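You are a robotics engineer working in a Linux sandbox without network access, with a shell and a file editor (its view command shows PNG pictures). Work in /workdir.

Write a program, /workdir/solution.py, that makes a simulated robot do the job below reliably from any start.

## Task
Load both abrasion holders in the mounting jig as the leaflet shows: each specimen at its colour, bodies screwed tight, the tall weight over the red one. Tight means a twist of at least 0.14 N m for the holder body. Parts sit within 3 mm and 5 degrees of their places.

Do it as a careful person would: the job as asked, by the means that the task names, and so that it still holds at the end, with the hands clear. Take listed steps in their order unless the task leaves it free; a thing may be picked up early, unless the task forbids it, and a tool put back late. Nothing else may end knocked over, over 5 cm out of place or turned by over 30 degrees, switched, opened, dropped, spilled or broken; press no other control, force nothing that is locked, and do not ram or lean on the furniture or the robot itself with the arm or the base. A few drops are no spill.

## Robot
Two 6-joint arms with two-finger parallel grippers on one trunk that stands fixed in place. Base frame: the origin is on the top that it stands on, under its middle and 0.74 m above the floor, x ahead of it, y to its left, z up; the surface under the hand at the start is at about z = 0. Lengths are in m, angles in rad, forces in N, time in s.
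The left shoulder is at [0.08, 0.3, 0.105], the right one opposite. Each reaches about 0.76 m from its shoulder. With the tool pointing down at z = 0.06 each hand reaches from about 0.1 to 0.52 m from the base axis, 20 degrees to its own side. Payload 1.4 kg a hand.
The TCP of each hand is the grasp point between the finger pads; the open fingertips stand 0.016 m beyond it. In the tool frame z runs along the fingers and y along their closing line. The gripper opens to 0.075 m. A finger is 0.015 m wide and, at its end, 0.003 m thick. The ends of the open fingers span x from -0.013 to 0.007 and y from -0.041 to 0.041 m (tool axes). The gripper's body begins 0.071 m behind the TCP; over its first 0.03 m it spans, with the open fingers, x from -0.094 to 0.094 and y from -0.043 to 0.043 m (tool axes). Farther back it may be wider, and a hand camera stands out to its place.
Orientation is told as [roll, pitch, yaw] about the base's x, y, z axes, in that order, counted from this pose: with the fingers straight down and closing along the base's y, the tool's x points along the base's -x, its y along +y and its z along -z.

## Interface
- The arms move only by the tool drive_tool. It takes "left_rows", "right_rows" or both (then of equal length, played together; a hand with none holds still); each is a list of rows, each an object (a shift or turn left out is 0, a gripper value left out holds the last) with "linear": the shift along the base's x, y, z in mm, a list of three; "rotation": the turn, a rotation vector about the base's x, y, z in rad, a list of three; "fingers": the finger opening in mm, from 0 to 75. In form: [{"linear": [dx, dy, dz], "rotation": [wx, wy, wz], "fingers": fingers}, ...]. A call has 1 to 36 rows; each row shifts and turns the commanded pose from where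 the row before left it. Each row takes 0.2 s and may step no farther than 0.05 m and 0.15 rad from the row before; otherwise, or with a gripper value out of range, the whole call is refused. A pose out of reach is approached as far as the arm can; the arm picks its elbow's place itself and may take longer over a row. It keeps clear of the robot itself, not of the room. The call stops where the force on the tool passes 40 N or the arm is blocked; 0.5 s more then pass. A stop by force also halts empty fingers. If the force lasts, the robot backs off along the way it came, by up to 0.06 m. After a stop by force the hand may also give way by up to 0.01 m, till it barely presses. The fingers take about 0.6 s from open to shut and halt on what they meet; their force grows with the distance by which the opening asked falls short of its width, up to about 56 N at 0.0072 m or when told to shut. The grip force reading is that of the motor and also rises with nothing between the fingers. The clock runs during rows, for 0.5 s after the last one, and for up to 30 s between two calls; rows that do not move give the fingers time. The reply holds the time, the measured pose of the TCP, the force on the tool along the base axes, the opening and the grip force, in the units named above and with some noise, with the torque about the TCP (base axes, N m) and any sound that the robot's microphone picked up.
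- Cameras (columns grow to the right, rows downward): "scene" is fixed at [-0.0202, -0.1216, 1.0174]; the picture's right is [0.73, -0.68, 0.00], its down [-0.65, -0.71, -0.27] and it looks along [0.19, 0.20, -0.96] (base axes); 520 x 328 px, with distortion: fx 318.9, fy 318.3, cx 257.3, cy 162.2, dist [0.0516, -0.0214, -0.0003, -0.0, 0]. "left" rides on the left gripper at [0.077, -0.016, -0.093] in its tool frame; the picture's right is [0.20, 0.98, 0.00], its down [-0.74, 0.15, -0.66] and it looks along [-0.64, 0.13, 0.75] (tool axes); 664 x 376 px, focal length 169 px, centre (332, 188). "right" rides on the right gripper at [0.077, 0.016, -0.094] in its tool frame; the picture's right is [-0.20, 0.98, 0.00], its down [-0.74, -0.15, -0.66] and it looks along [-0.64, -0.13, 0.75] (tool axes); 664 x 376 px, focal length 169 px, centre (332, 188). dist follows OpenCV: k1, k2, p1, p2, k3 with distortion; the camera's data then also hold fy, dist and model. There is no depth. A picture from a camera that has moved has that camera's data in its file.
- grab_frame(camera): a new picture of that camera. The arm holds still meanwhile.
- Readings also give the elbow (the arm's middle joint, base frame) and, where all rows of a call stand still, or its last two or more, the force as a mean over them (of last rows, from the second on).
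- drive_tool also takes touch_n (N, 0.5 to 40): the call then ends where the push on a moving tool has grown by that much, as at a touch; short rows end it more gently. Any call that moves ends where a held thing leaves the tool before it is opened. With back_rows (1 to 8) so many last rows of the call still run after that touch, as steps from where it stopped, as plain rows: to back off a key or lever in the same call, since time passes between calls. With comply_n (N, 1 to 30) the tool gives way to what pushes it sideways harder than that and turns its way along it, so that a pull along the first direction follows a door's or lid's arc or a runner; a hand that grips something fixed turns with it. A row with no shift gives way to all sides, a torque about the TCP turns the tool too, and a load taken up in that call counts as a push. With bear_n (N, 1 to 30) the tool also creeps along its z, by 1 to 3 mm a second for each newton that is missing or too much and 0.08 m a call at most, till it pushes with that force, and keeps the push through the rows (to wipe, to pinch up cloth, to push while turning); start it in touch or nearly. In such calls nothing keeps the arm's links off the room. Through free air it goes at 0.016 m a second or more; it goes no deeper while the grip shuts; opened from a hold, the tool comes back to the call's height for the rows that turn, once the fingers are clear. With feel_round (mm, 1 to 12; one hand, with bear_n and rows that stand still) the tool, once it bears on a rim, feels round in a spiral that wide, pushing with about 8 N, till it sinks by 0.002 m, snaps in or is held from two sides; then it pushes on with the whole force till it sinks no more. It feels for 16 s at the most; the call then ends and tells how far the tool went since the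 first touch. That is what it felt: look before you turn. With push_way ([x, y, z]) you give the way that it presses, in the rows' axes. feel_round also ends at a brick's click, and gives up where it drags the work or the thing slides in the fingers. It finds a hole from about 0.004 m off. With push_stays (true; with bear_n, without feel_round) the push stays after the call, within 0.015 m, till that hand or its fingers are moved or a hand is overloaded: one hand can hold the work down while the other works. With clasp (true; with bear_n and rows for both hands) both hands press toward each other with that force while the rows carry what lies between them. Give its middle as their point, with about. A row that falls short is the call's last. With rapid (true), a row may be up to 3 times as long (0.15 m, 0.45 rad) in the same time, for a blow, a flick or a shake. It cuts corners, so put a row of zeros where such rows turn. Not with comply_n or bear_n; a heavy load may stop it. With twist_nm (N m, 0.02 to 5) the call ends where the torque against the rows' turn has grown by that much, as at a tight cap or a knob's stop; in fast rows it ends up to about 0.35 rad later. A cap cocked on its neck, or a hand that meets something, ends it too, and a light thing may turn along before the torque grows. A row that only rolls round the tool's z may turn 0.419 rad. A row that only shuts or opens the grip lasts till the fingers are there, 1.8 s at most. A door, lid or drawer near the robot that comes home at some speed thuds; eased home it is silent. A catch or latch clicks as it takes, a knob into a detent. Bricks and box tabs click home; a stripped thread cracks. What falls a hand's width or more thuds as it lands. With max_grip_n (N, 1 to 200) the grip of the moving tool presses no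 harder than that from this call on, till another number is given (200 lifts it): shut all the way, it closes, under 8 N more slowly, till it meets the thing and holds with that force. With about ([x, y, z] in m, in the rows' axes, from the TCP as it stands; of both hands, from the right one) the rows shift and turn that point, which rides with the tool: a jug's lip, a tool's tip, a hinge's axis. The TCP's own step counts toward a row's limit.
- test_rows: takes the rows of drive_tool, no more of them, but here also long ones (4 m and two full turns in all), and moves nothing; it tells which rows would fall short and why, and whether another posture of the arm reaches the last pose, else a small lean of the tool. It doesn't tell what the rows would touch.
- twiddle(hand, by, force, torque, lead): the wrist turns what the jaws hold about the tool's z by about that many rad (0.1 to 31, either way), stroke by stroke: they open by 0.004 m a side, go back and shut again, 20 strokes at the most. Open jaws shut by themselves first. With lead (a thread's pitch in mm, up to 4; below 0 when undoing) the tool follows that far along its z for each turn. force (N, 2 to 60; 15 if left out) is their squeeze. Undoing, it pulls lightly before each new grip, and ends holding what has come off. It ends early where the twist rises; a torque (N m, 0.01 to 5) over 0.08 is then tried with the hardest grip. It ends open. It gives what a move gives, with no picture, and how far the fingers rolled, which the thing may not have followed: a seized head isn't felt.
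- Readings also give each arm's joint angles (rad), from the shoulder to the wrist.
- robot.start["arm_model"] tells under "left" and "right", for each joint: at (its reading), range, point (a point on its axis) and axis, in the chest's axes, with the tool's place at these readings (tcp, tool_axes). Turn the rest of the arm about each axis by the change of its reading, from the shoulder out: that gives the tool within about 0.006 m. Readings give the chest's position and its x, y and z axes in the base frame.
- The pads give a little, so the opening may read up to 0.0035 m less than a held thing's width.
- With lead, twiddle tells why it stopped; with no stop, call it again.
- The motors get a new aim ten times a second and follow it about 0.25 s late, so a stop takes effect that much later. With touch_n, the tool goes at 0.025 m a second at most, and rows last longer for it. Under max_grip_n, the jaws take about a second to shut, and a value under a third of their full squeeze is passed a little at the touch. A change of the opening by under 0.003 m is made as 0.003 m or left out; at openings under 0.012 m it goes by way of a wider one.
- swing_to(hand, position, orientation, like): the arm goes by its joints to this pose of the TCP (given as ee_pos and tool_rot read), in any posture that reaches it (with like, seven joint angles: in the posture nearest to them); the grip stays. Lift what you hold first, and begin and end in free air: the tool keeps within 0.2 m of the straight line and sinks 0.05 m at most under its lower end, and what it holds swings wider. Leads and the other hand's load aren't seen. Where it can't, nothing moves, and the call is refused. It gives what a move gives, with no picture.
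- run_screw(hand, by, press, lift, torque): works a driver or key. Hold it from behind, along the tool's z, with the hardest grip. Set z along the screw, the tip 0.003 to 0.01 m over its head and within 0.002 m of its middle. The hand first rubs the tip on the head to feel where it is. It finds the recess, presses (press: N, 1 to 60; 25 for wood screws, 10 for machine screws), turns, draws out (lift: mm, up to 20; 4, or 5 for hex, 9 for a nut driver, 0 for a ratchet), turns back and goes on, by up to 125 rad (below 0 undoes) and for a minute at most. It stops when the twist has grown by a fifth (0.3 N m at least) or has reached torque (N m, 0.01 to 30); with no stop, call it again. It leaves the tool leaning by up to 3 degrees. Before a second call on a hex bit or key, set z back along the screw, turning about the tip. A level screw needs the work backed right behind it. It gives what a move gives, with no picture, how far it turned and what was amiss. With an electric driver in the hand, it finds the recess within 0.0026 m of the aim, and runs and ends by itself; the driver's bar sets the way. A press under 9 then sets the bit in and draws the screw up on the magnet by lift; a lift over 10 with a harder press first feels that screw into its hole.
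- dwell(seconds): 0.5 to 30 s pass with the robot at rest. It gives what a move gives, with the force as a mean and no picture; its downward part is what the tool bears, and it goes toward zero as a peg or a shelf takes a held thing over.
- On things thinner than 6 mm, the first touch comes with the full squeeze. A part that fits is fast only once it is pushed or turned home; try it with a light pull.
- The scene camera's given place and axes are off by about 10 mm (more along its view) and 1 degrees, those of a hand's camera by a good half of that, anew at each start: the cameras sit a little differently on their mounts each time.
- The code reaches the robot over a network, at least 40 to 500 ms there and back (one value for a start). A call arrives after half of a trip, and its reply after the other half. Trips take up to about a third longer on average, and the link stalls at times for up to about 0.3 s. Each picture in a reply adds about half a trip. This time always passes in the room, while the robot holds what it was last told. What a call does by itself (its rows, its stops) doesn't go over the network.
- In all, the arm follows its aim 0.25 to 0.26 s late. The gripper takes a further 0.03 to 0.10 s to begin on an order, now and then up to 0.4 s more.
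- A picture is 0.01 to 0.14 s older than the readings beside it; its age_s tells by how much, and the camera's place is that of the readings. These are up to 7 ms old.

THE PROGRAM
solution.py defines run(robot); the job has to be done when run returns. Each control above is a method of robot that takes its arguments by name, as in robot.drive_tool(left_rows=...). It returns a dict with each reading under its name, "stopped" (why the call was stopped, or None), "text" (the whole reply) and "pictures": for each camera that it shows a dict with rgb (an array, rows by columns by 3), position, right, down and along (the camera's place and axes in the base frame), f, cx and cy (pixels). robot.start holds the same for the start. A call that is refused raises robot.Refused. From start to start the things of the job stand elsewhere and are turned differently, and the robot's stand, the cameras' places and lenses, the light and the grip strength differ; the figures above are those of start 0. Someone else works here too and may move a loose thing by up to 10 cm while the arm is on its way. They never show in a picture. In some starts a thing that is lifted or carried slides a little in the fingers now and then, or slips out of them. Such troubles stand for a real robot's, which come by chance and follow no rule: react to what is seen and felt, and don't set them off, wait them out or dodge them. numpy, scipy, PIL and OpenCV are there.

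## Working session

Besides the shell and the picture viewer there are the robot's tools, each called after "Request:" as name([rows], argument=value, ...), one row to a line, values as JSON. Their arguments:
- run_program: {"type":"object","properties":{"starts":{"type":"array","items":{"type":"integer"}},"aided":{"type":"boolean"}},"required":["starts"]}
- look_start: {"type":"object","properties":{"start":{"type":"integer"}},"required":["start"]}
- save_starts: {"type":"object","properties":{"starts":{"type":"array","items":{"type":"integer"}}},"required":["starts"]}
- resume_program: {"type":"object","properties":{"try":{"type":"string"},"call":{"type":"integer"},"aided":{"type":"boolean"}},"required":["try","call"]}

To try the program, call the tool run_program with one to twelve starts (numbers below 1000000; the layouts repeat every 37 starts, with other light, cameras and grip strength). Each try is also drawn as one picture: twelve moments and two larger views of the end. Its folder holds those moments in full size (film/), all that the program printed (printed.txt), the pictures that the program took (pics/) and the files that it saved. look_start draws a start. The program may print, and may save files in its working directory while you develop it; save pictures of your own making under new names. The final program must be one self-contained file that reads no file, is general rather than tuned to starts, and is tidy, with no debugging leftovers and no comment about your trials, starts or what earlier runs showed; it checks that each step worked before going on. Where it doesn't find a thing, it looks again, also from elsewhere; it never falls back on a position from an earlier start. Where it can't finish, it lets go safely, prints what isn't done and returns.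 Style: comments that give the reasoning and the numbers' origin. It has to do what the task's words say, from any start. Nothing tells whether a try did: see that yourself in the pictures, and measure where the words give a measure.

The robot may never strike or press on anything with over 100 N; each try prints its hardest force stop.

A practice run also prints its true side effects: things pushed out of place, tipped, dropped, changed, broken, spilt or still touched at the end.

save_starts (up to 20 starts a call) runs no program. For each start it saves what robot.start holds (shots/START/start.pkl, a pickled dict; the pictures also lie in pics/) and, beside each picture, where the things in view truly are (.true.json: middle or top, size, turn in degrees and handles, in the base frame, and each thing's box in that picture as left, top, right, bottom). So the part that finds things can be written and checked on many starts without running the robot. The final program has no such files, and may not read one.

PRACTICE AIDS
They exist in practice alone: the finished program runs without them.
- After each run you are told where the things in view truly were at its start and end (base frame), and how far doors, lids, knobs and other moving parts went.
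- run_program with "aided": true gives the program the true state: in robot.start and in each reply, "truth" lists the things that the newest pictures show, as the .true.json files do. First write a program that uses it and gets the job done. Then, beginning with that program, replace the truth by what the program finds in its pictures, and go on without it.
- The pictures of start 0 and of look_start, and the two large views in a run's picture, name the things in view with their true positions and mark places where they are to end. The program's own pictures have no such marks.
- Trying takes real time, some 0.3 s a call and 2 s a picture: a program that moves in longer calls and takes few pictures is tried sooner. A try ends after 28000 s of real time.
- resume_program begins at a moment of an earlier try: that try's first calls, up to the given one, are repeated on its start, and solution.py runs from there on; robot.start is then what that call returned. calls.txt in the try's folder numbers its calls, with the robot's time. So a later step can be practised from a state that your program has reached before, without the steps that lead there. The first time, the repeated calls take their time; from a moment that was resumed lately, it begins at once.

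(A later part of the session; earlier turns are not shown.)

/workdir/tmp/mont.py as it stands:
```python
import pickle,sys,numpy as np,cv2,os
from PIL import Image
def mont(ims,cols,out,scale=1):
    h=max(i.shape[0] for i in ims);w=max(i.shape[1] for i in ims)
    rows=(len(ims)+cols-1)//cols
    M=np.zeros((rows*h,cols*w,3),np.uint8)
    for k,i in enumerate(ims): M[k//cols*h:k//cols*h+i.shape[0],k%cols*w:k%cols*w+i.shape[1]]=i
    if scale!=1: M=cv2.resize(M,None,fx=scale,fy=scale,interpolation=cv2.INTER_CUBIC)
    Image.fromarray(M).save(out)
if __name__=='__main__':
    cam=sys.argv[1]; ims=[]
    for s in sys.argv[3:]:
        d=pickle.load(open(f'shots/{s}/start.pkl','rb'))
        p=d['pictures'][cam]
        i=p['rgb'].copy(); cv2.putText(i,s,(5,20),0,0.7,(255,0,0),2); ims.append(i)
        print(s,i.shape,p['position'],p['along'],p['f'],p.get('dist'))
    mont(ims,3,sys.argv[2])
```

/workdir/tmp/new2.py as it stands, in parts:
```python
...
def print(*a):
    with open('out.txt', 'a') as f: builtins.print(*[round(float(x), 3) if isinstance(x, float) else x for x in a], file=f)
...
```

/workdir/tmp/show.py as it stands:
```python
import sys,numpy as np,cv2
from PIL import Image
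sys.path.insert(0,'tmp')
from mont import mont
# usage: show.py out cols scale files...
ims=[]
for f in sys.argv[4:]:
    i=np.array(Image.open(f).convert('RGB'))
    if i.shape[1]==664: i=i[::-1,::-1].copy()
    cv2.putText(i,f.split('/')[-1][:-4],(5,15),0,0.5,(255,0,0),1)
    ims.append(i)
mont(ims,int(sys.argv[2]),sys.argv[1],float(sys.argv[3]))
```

View /workdir/tmp/v.png

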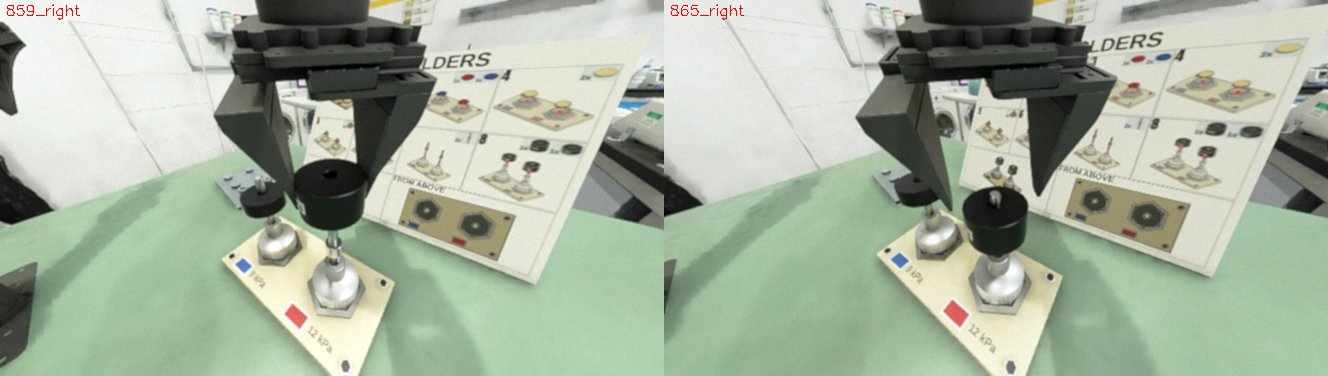

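Request:
run_program(starts=[219,220,221,222], aided=false)

```text
start 219: the program ran to its end; ended at 1301 s after 847 calls; force stops 0; side effects: none; picture: runs/068_start219/film.png
truly, at the start (base frame, m): holder ring middle [0.129, 0.117, 0.008], turned 35.0 degrees; blue specimen disc middle [0.358, 0.266, 0.021], turned -93.0 degrees; foam disc middle [0.418, 0.263, 0.022], turned -93.0 degrees; holder insert middle [0.398, -0.015, 0.01], turned 101.0 degrees; holder spindle middle [0.352, 0.144, 0.058], turned -93.0 degrees; low loading weight middle [0.405, -0.173, 0.01], turned -143.0 degrees; holder ring middle [0.267, 0.251, 0.008], turned 143.0 degrees; red specimen disc middle [0.356, 0.206, 0.021], turned -93.0 degrees; foam disc middle [0.415, 0.203, 0.022], turned -93.0 degrees; holder insert middle [0.408, -0.089, 0.01], turned 33.0 degrees; holder spindle middle [0.412, 0.141, 0.058], turned -93.0 degrees; tall loading weight middle [0.479, -0.314, 0.016], turned -116.0 degrees; holder body middle [0.246, -0.345, 0.024], turned -103.0 degrees; holder body middle [0.172, -0.009, 0.024], turned -36.0 degrees; specimen board middle [0.385, 0.205, 0.017], turned -93.0 degrees; leaflet middle [0.571, -0.046, 0.133], turned -90.0 degrees
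truly, at the end (base frame, m): holder ring middle [0.29, -0.095, 0.02], turned 28.0 degrees; holder spindle middle [0.29, 0.015, 0.094], turned -142.0 degrees; low loading weight middle [0.29, 0.015, 0.111], turned -114.0 degrees; holder spindle middle [0.29, -0.095, 0.094], turned -132.0 degrees; tall loading weight middle [0.29, -0.095, 0.116], turned -4.0 degrees; holder body middle [0.29, -0.095, 0.045], turned -45.0 degrees; holder body middle [0.29, 0.015, 0.045], turned -14.0 degrees; specimen board middle [0.385, 0.204, 0.017], turned -93.0 degrees
Both holders are loaded.

start 220: the program ran to its end; ended at 1006 s after 733 calls; force stops 0; side effects: none; picture: runs/068_start220/film.png
truly, at the start (base frame, m): holder ring middle [0.277, 0.332, 0.008], turned -114.0 degrees; blue specimen disc middle [0.369, 0.462, 0.021], turned -77.0 degrees; foam disc middle [0.427, 0.475, 0.022], turned -77.0 degrees; holder insert middle [0.226, 0.045, 0.01], turned 117.0 degrees; holder spindle middle [0.395, 0.342, 0.058], turned -77.0 degrees; low loading weight middle [0.411, -0.036, 0.01], turned 52.0 degrees; holder ring middle [0.101, 0.137, 0.008], turned -164.0 degrees; red specimen disc middle [0.382, 0.403, 0.021], turned -77.0 degrees; foam disc middle [0.441, 0.416, 0.022], turned -77.0 degrees; holder insert middle [0.404, -0.242, 0.01], turned -38.0 degrees; holder spindle middle [0.454, 0.356, 0.058], turned -77.0 degrees; tall loading weight middle [0.527, -0.189, 0.016], turned -135.0 degrees; holder body middle [0.242, 0.166, 0.024], turned -157.0 degrees; holder body middle [0.428, 0.07, 0.024], turned -24.0 degrees; specimen board middle [0.411, 0.41, 0.017], turned -77.0 degrees; leaflet middle [0.629, 0.11, 0.133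], turned -90.0 degrees
truly, at the end (base frame, m): holder ring middle [0.34, 0.165, 0.02], turned -152.0 degrees; holder spindle middle [0.34, 0.055, 0.094], turned -135.0 degrees; low loading weight middle [0.34, 0.165, 0.111], turned 53.0 degrees; holder ring middle [0.34, 0.055, 0.02], turned -152.0 degrees; holder spindle middle [0.34, 0.165, 0.094], turned -120.0 degrees; tall loading weight middle [0.34, 0.055, 0.116], turned -94.0 degrees; holder body middle [0.34, 0.165, 0.045], turned -149.0 degrees; holder body middle [0.34, 0.055, 0.045], turned -46.0 degrees; specimen board middle [0.411, 0.41, 0.017], turned -77.0 degrees
Both holders are loaded.

start 221: the program ran to its end; ended at 1452 s after 785 calls; force stops 0; side effects: none; picture: runs/068_start221/film.png
truly, at the start (base frame, m): holder ring middle [0.192, 0.084, 0.008], turned -137.0 degrees; blue specimen disc middle [0.32, 0.222, 0.021], turned -107.0 degrees; foam disc middle [0.378, 0.205, 0.022], turned -107.0 degrees; holder insert middle [0.24, -0.417, 0.01], turned -32.0 degrees; holder spindle middle [0.286, 0.105, 0.058], turned -107.0 degrees; low loading weight middle [0.337, -0.308, 0.01], turned -76.0 degrees; holder ring middle [0.515, 0.286, 0.008], turned 128.0 degrees; red specimen disc middle [0.303, 0.165, 0.021], turned -107.0 degrees; foam disc middle [0.361, 0.147, 0.022], turned -107.0 degrees; holder insert middle [0.413, -0.009, 0.01], turned 180.0 degrees; holder spindle middle [0.343, 0.088, 0.058], turned -107.0 degrees; tall loading weight middle [0.534, -0.376, 0.016], turned 42.0 degrees; holder body middle [0.217, -0.12, 0.024], turned 27.0 degrees; holder body middle [0.397, -0.39, 0.024], turned 13.0 degrees; specimen board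 middle [0.332, 0.156, 0.017], turned -107.0 degrees; leaflet middle [0.574, -0.027, 0.133], turned -83.0 degrees
truly, at the end (base frame, m): holder ring middle [0.34, -0.145, 0.02], turned 148.0 degrees; foam disc middle [0.341, -0.035, 0.017], turned -135.0 degrees; holder insert middle [0.339, -0.145, 0.029], turned 39.0 degrees; low loading weight middle [0.34, -0.035, 0.111], turned -32.0 degrees; holder ring middle [0.34, -0.035, 0.02], turned 28.0 degrees; foam disc middle [0.339, -0.144, 0.017], turned -67.0 degrees; holder insert middle [0.341, -0.035, 0.029], turned 135.0 degrees; holder spindle middle [0.34, -0.145, 0.094], turned -127.0 degrees; tall loading weight middle [0.34, -0.145, 0.116], turned 79.0 degrees; holder body middle [0.34, -0.035, 0.045], turned 26.0 degrees; holder body middle [0.34, -0.145, 0.045], turned 58.0 degrees; specimen board middle [0.332, 0.156, 0.017], turned -107.0 degrees
insert: the right arm was stopped: stopped in row 5 (right hand): the held thing left the tool; the commanded pose is now the measured one
Both holders are loaded.

start 222: the program ran to its end; ended at 1051 s after 709 calls; force stops 0; side effects: none; picture: runs/068_start222/film.png
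truly, at the start (base frame, m): holder ring middle [0.172, 0.38, 0.008], turned -178.0 degrees; blue specimen disc middle [0.353, 0.408, 0.021], turned -91.0 degrees; foam disc middle [0.413, 0.407, 0.022], turned -91.0 degrees; holder insert middle [0.186, -0.195, 0.01], turned 155.0 degrees; holder spindle middle [0.35, 0.286, 0.058], turned -91.0 degrees; low loading weight middle [0.38, -0.102, 0.01], turned -99.0 degrees; holder ring middle [0.145, 0.185, 0.008], turned -128.0 degrees; red specimen disc middle [0.352, 0.348, 0.021], turned -91.0 degrees; foam disc middle [0.412, 0.347, 0.022], turned -91.0 degrees; holder insert middle [0.144, 0.032, 0.01], turned 72.0 degrees; holder spindle middle [0.41, 0.285, 0.058], turned -91.0 degrees; tall loading weight middle [0.294, -0.097, 0.016], turned -47.0 degrees; holder body middle [0.17, -0.076, 0.024], turned -55.0 degrees; holder body middle [0.369, 0.017, 0.024], turned 97.0 degrees; specimen board middle [0.382, 0.347, 0.017], turned -91.0 degrees; leaflet middle [0.579, 0.11, 0.133], turned -90.0 degrees
truly, at the end (base frame, m): holder ring middle [0.29, 0.165, 0.02], turned 28.0 degrees; holder spindle middle [0.29, 0.165, 0.094], turned -128.0 degrees; low loading weight middle [0.29, 0.165, 0.111], turned -76.0 degrees; holder ring middle [0.29, 0.055, 0.02], turned -92.0 degrees; holder spindle middle [0.29, 0.055, 0.094], turned -143.0 degrees; tall loading weight middle [0.29, 0.055, 0.116], turned -39.0 degrees; holder body middle [0.29, 0.055, 0.045], turned -28.0 degrees; holder body middle [0.29, 0.165, 0.045], turned 107.0 degrees; specimen board middle [0.382, 0.347, 0.017], turned -91.0 degrees
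ring: things don't lie as they did
Both holders are loaded.
```

```bash
cd /workdir; cmp solution.py tmp/solution_067.py && echo same; for s in 219 220 221 222; do echo == $s; cat runs/068_start$s/printed.txt; ls runs/068_start$s/pics/*.png | tail -4; ls runs/068_start$s/film | tail -3; done
```

```text
same
== 219
Both holders are loaded.
runs/068_start219/pics/895_right.png
runs/068_start219/pics/897_right.png
runs/068_start219/pics/899_right.png
runs/068_start219/pics/906_right.png
09_911s.png
10_1121s.png
11_1301s.png
== 220
Both holders are loaded.
runs/068_start220/pics/771_right.png
runs/068_start220/pics/773_right.png
runs/068_start220/pics/780_right.png
runs/068_start220/pics/786_right.png
09_753s.png
10_881s.png
11_1006s.png
== 221
insert: the right arm was stopped: stopped in row 5 (right hand): the held thing left the tool; the commanded pose is now the measured one
Both holders are loaded.
runs/068_start221/pics/830_right.png
runs/068_start221/pics/832_right.png
runs/068_start221/pics/836_right.png
runs/068_start221/pics/842_right.png
09_1014s.png
10_1250s.png
11_1452s.png
== 222
ring: things don't lie as they did
Both holders are loaded.
runs/068_start222/pics/751_left.png
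runs/068_start222/pics/753_left.png
runs/068_start222/pics/755_left.png
runs/068_start222/pics/761_left.png
09_771s.png
10_901s.png
11_1051s.png
```

View /workdir/runs/068_start221/film.png

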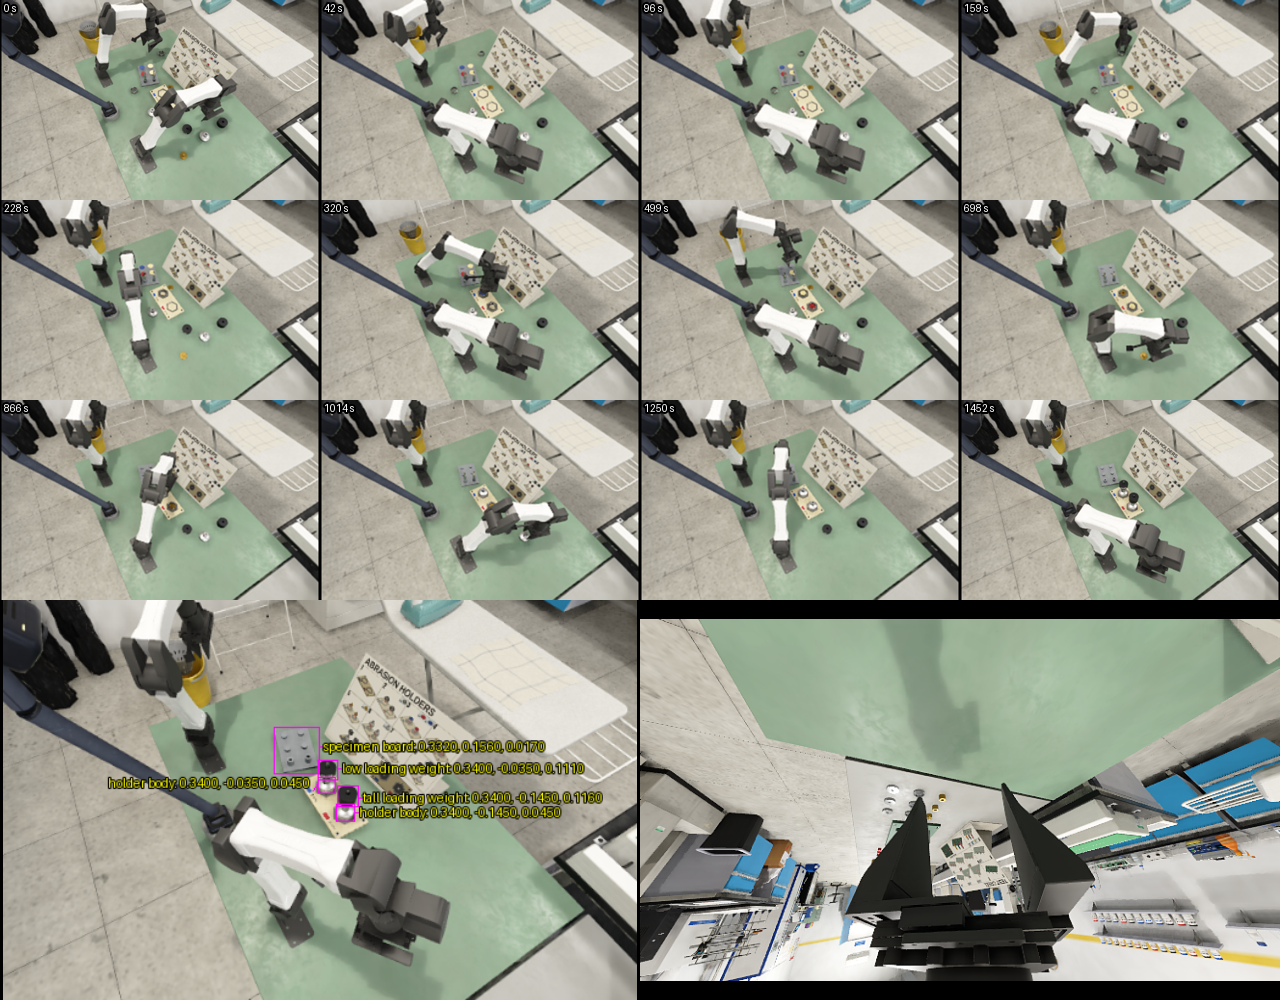

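```bash
cd /workdir; python tmp/show.py tmp/v.png 2 1.0 runs/068_start219/pics/906_right.png runs/068_start220/pics/786_right.png runs/068_start221/pics/842_right.png runs/068_start222/pics/761_left.png; python -c "import ast;ast.parse(open('solution.py').read());print('ok')"
```

```text
ok
```

View /workdir/tmp/v.png

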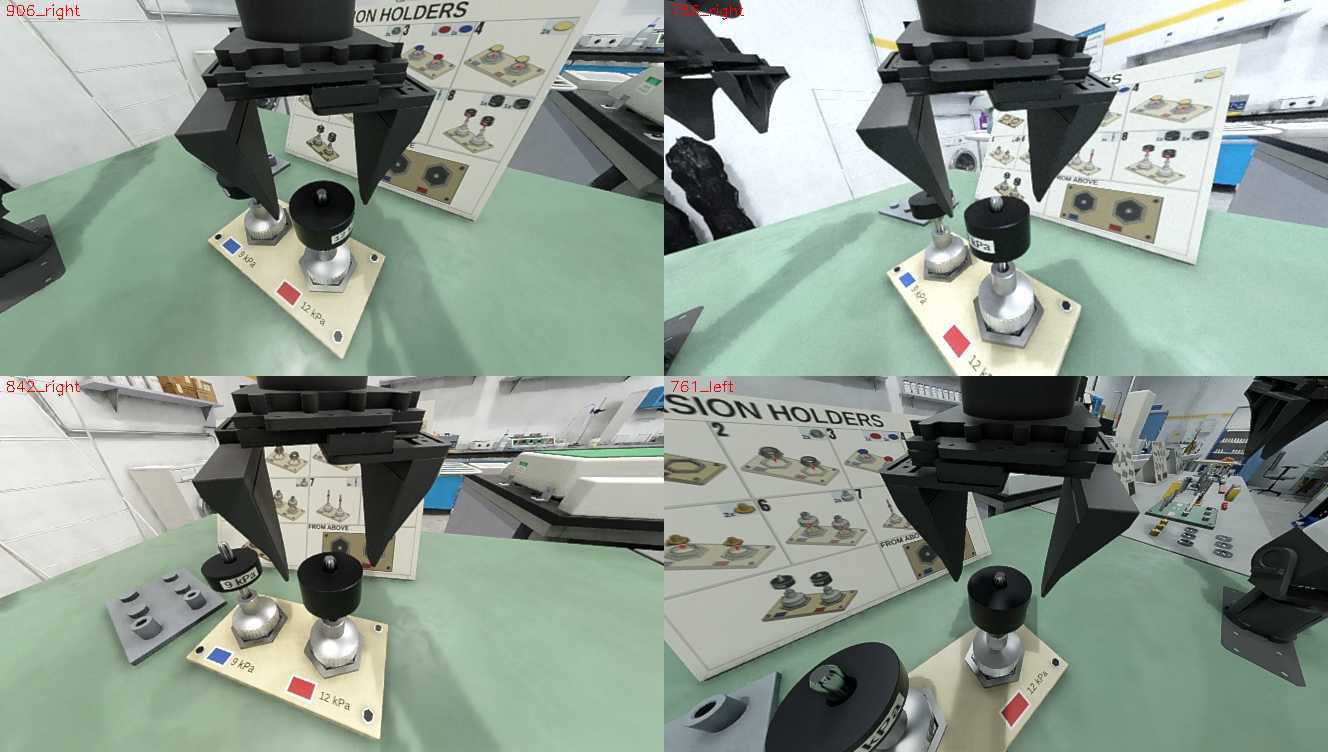

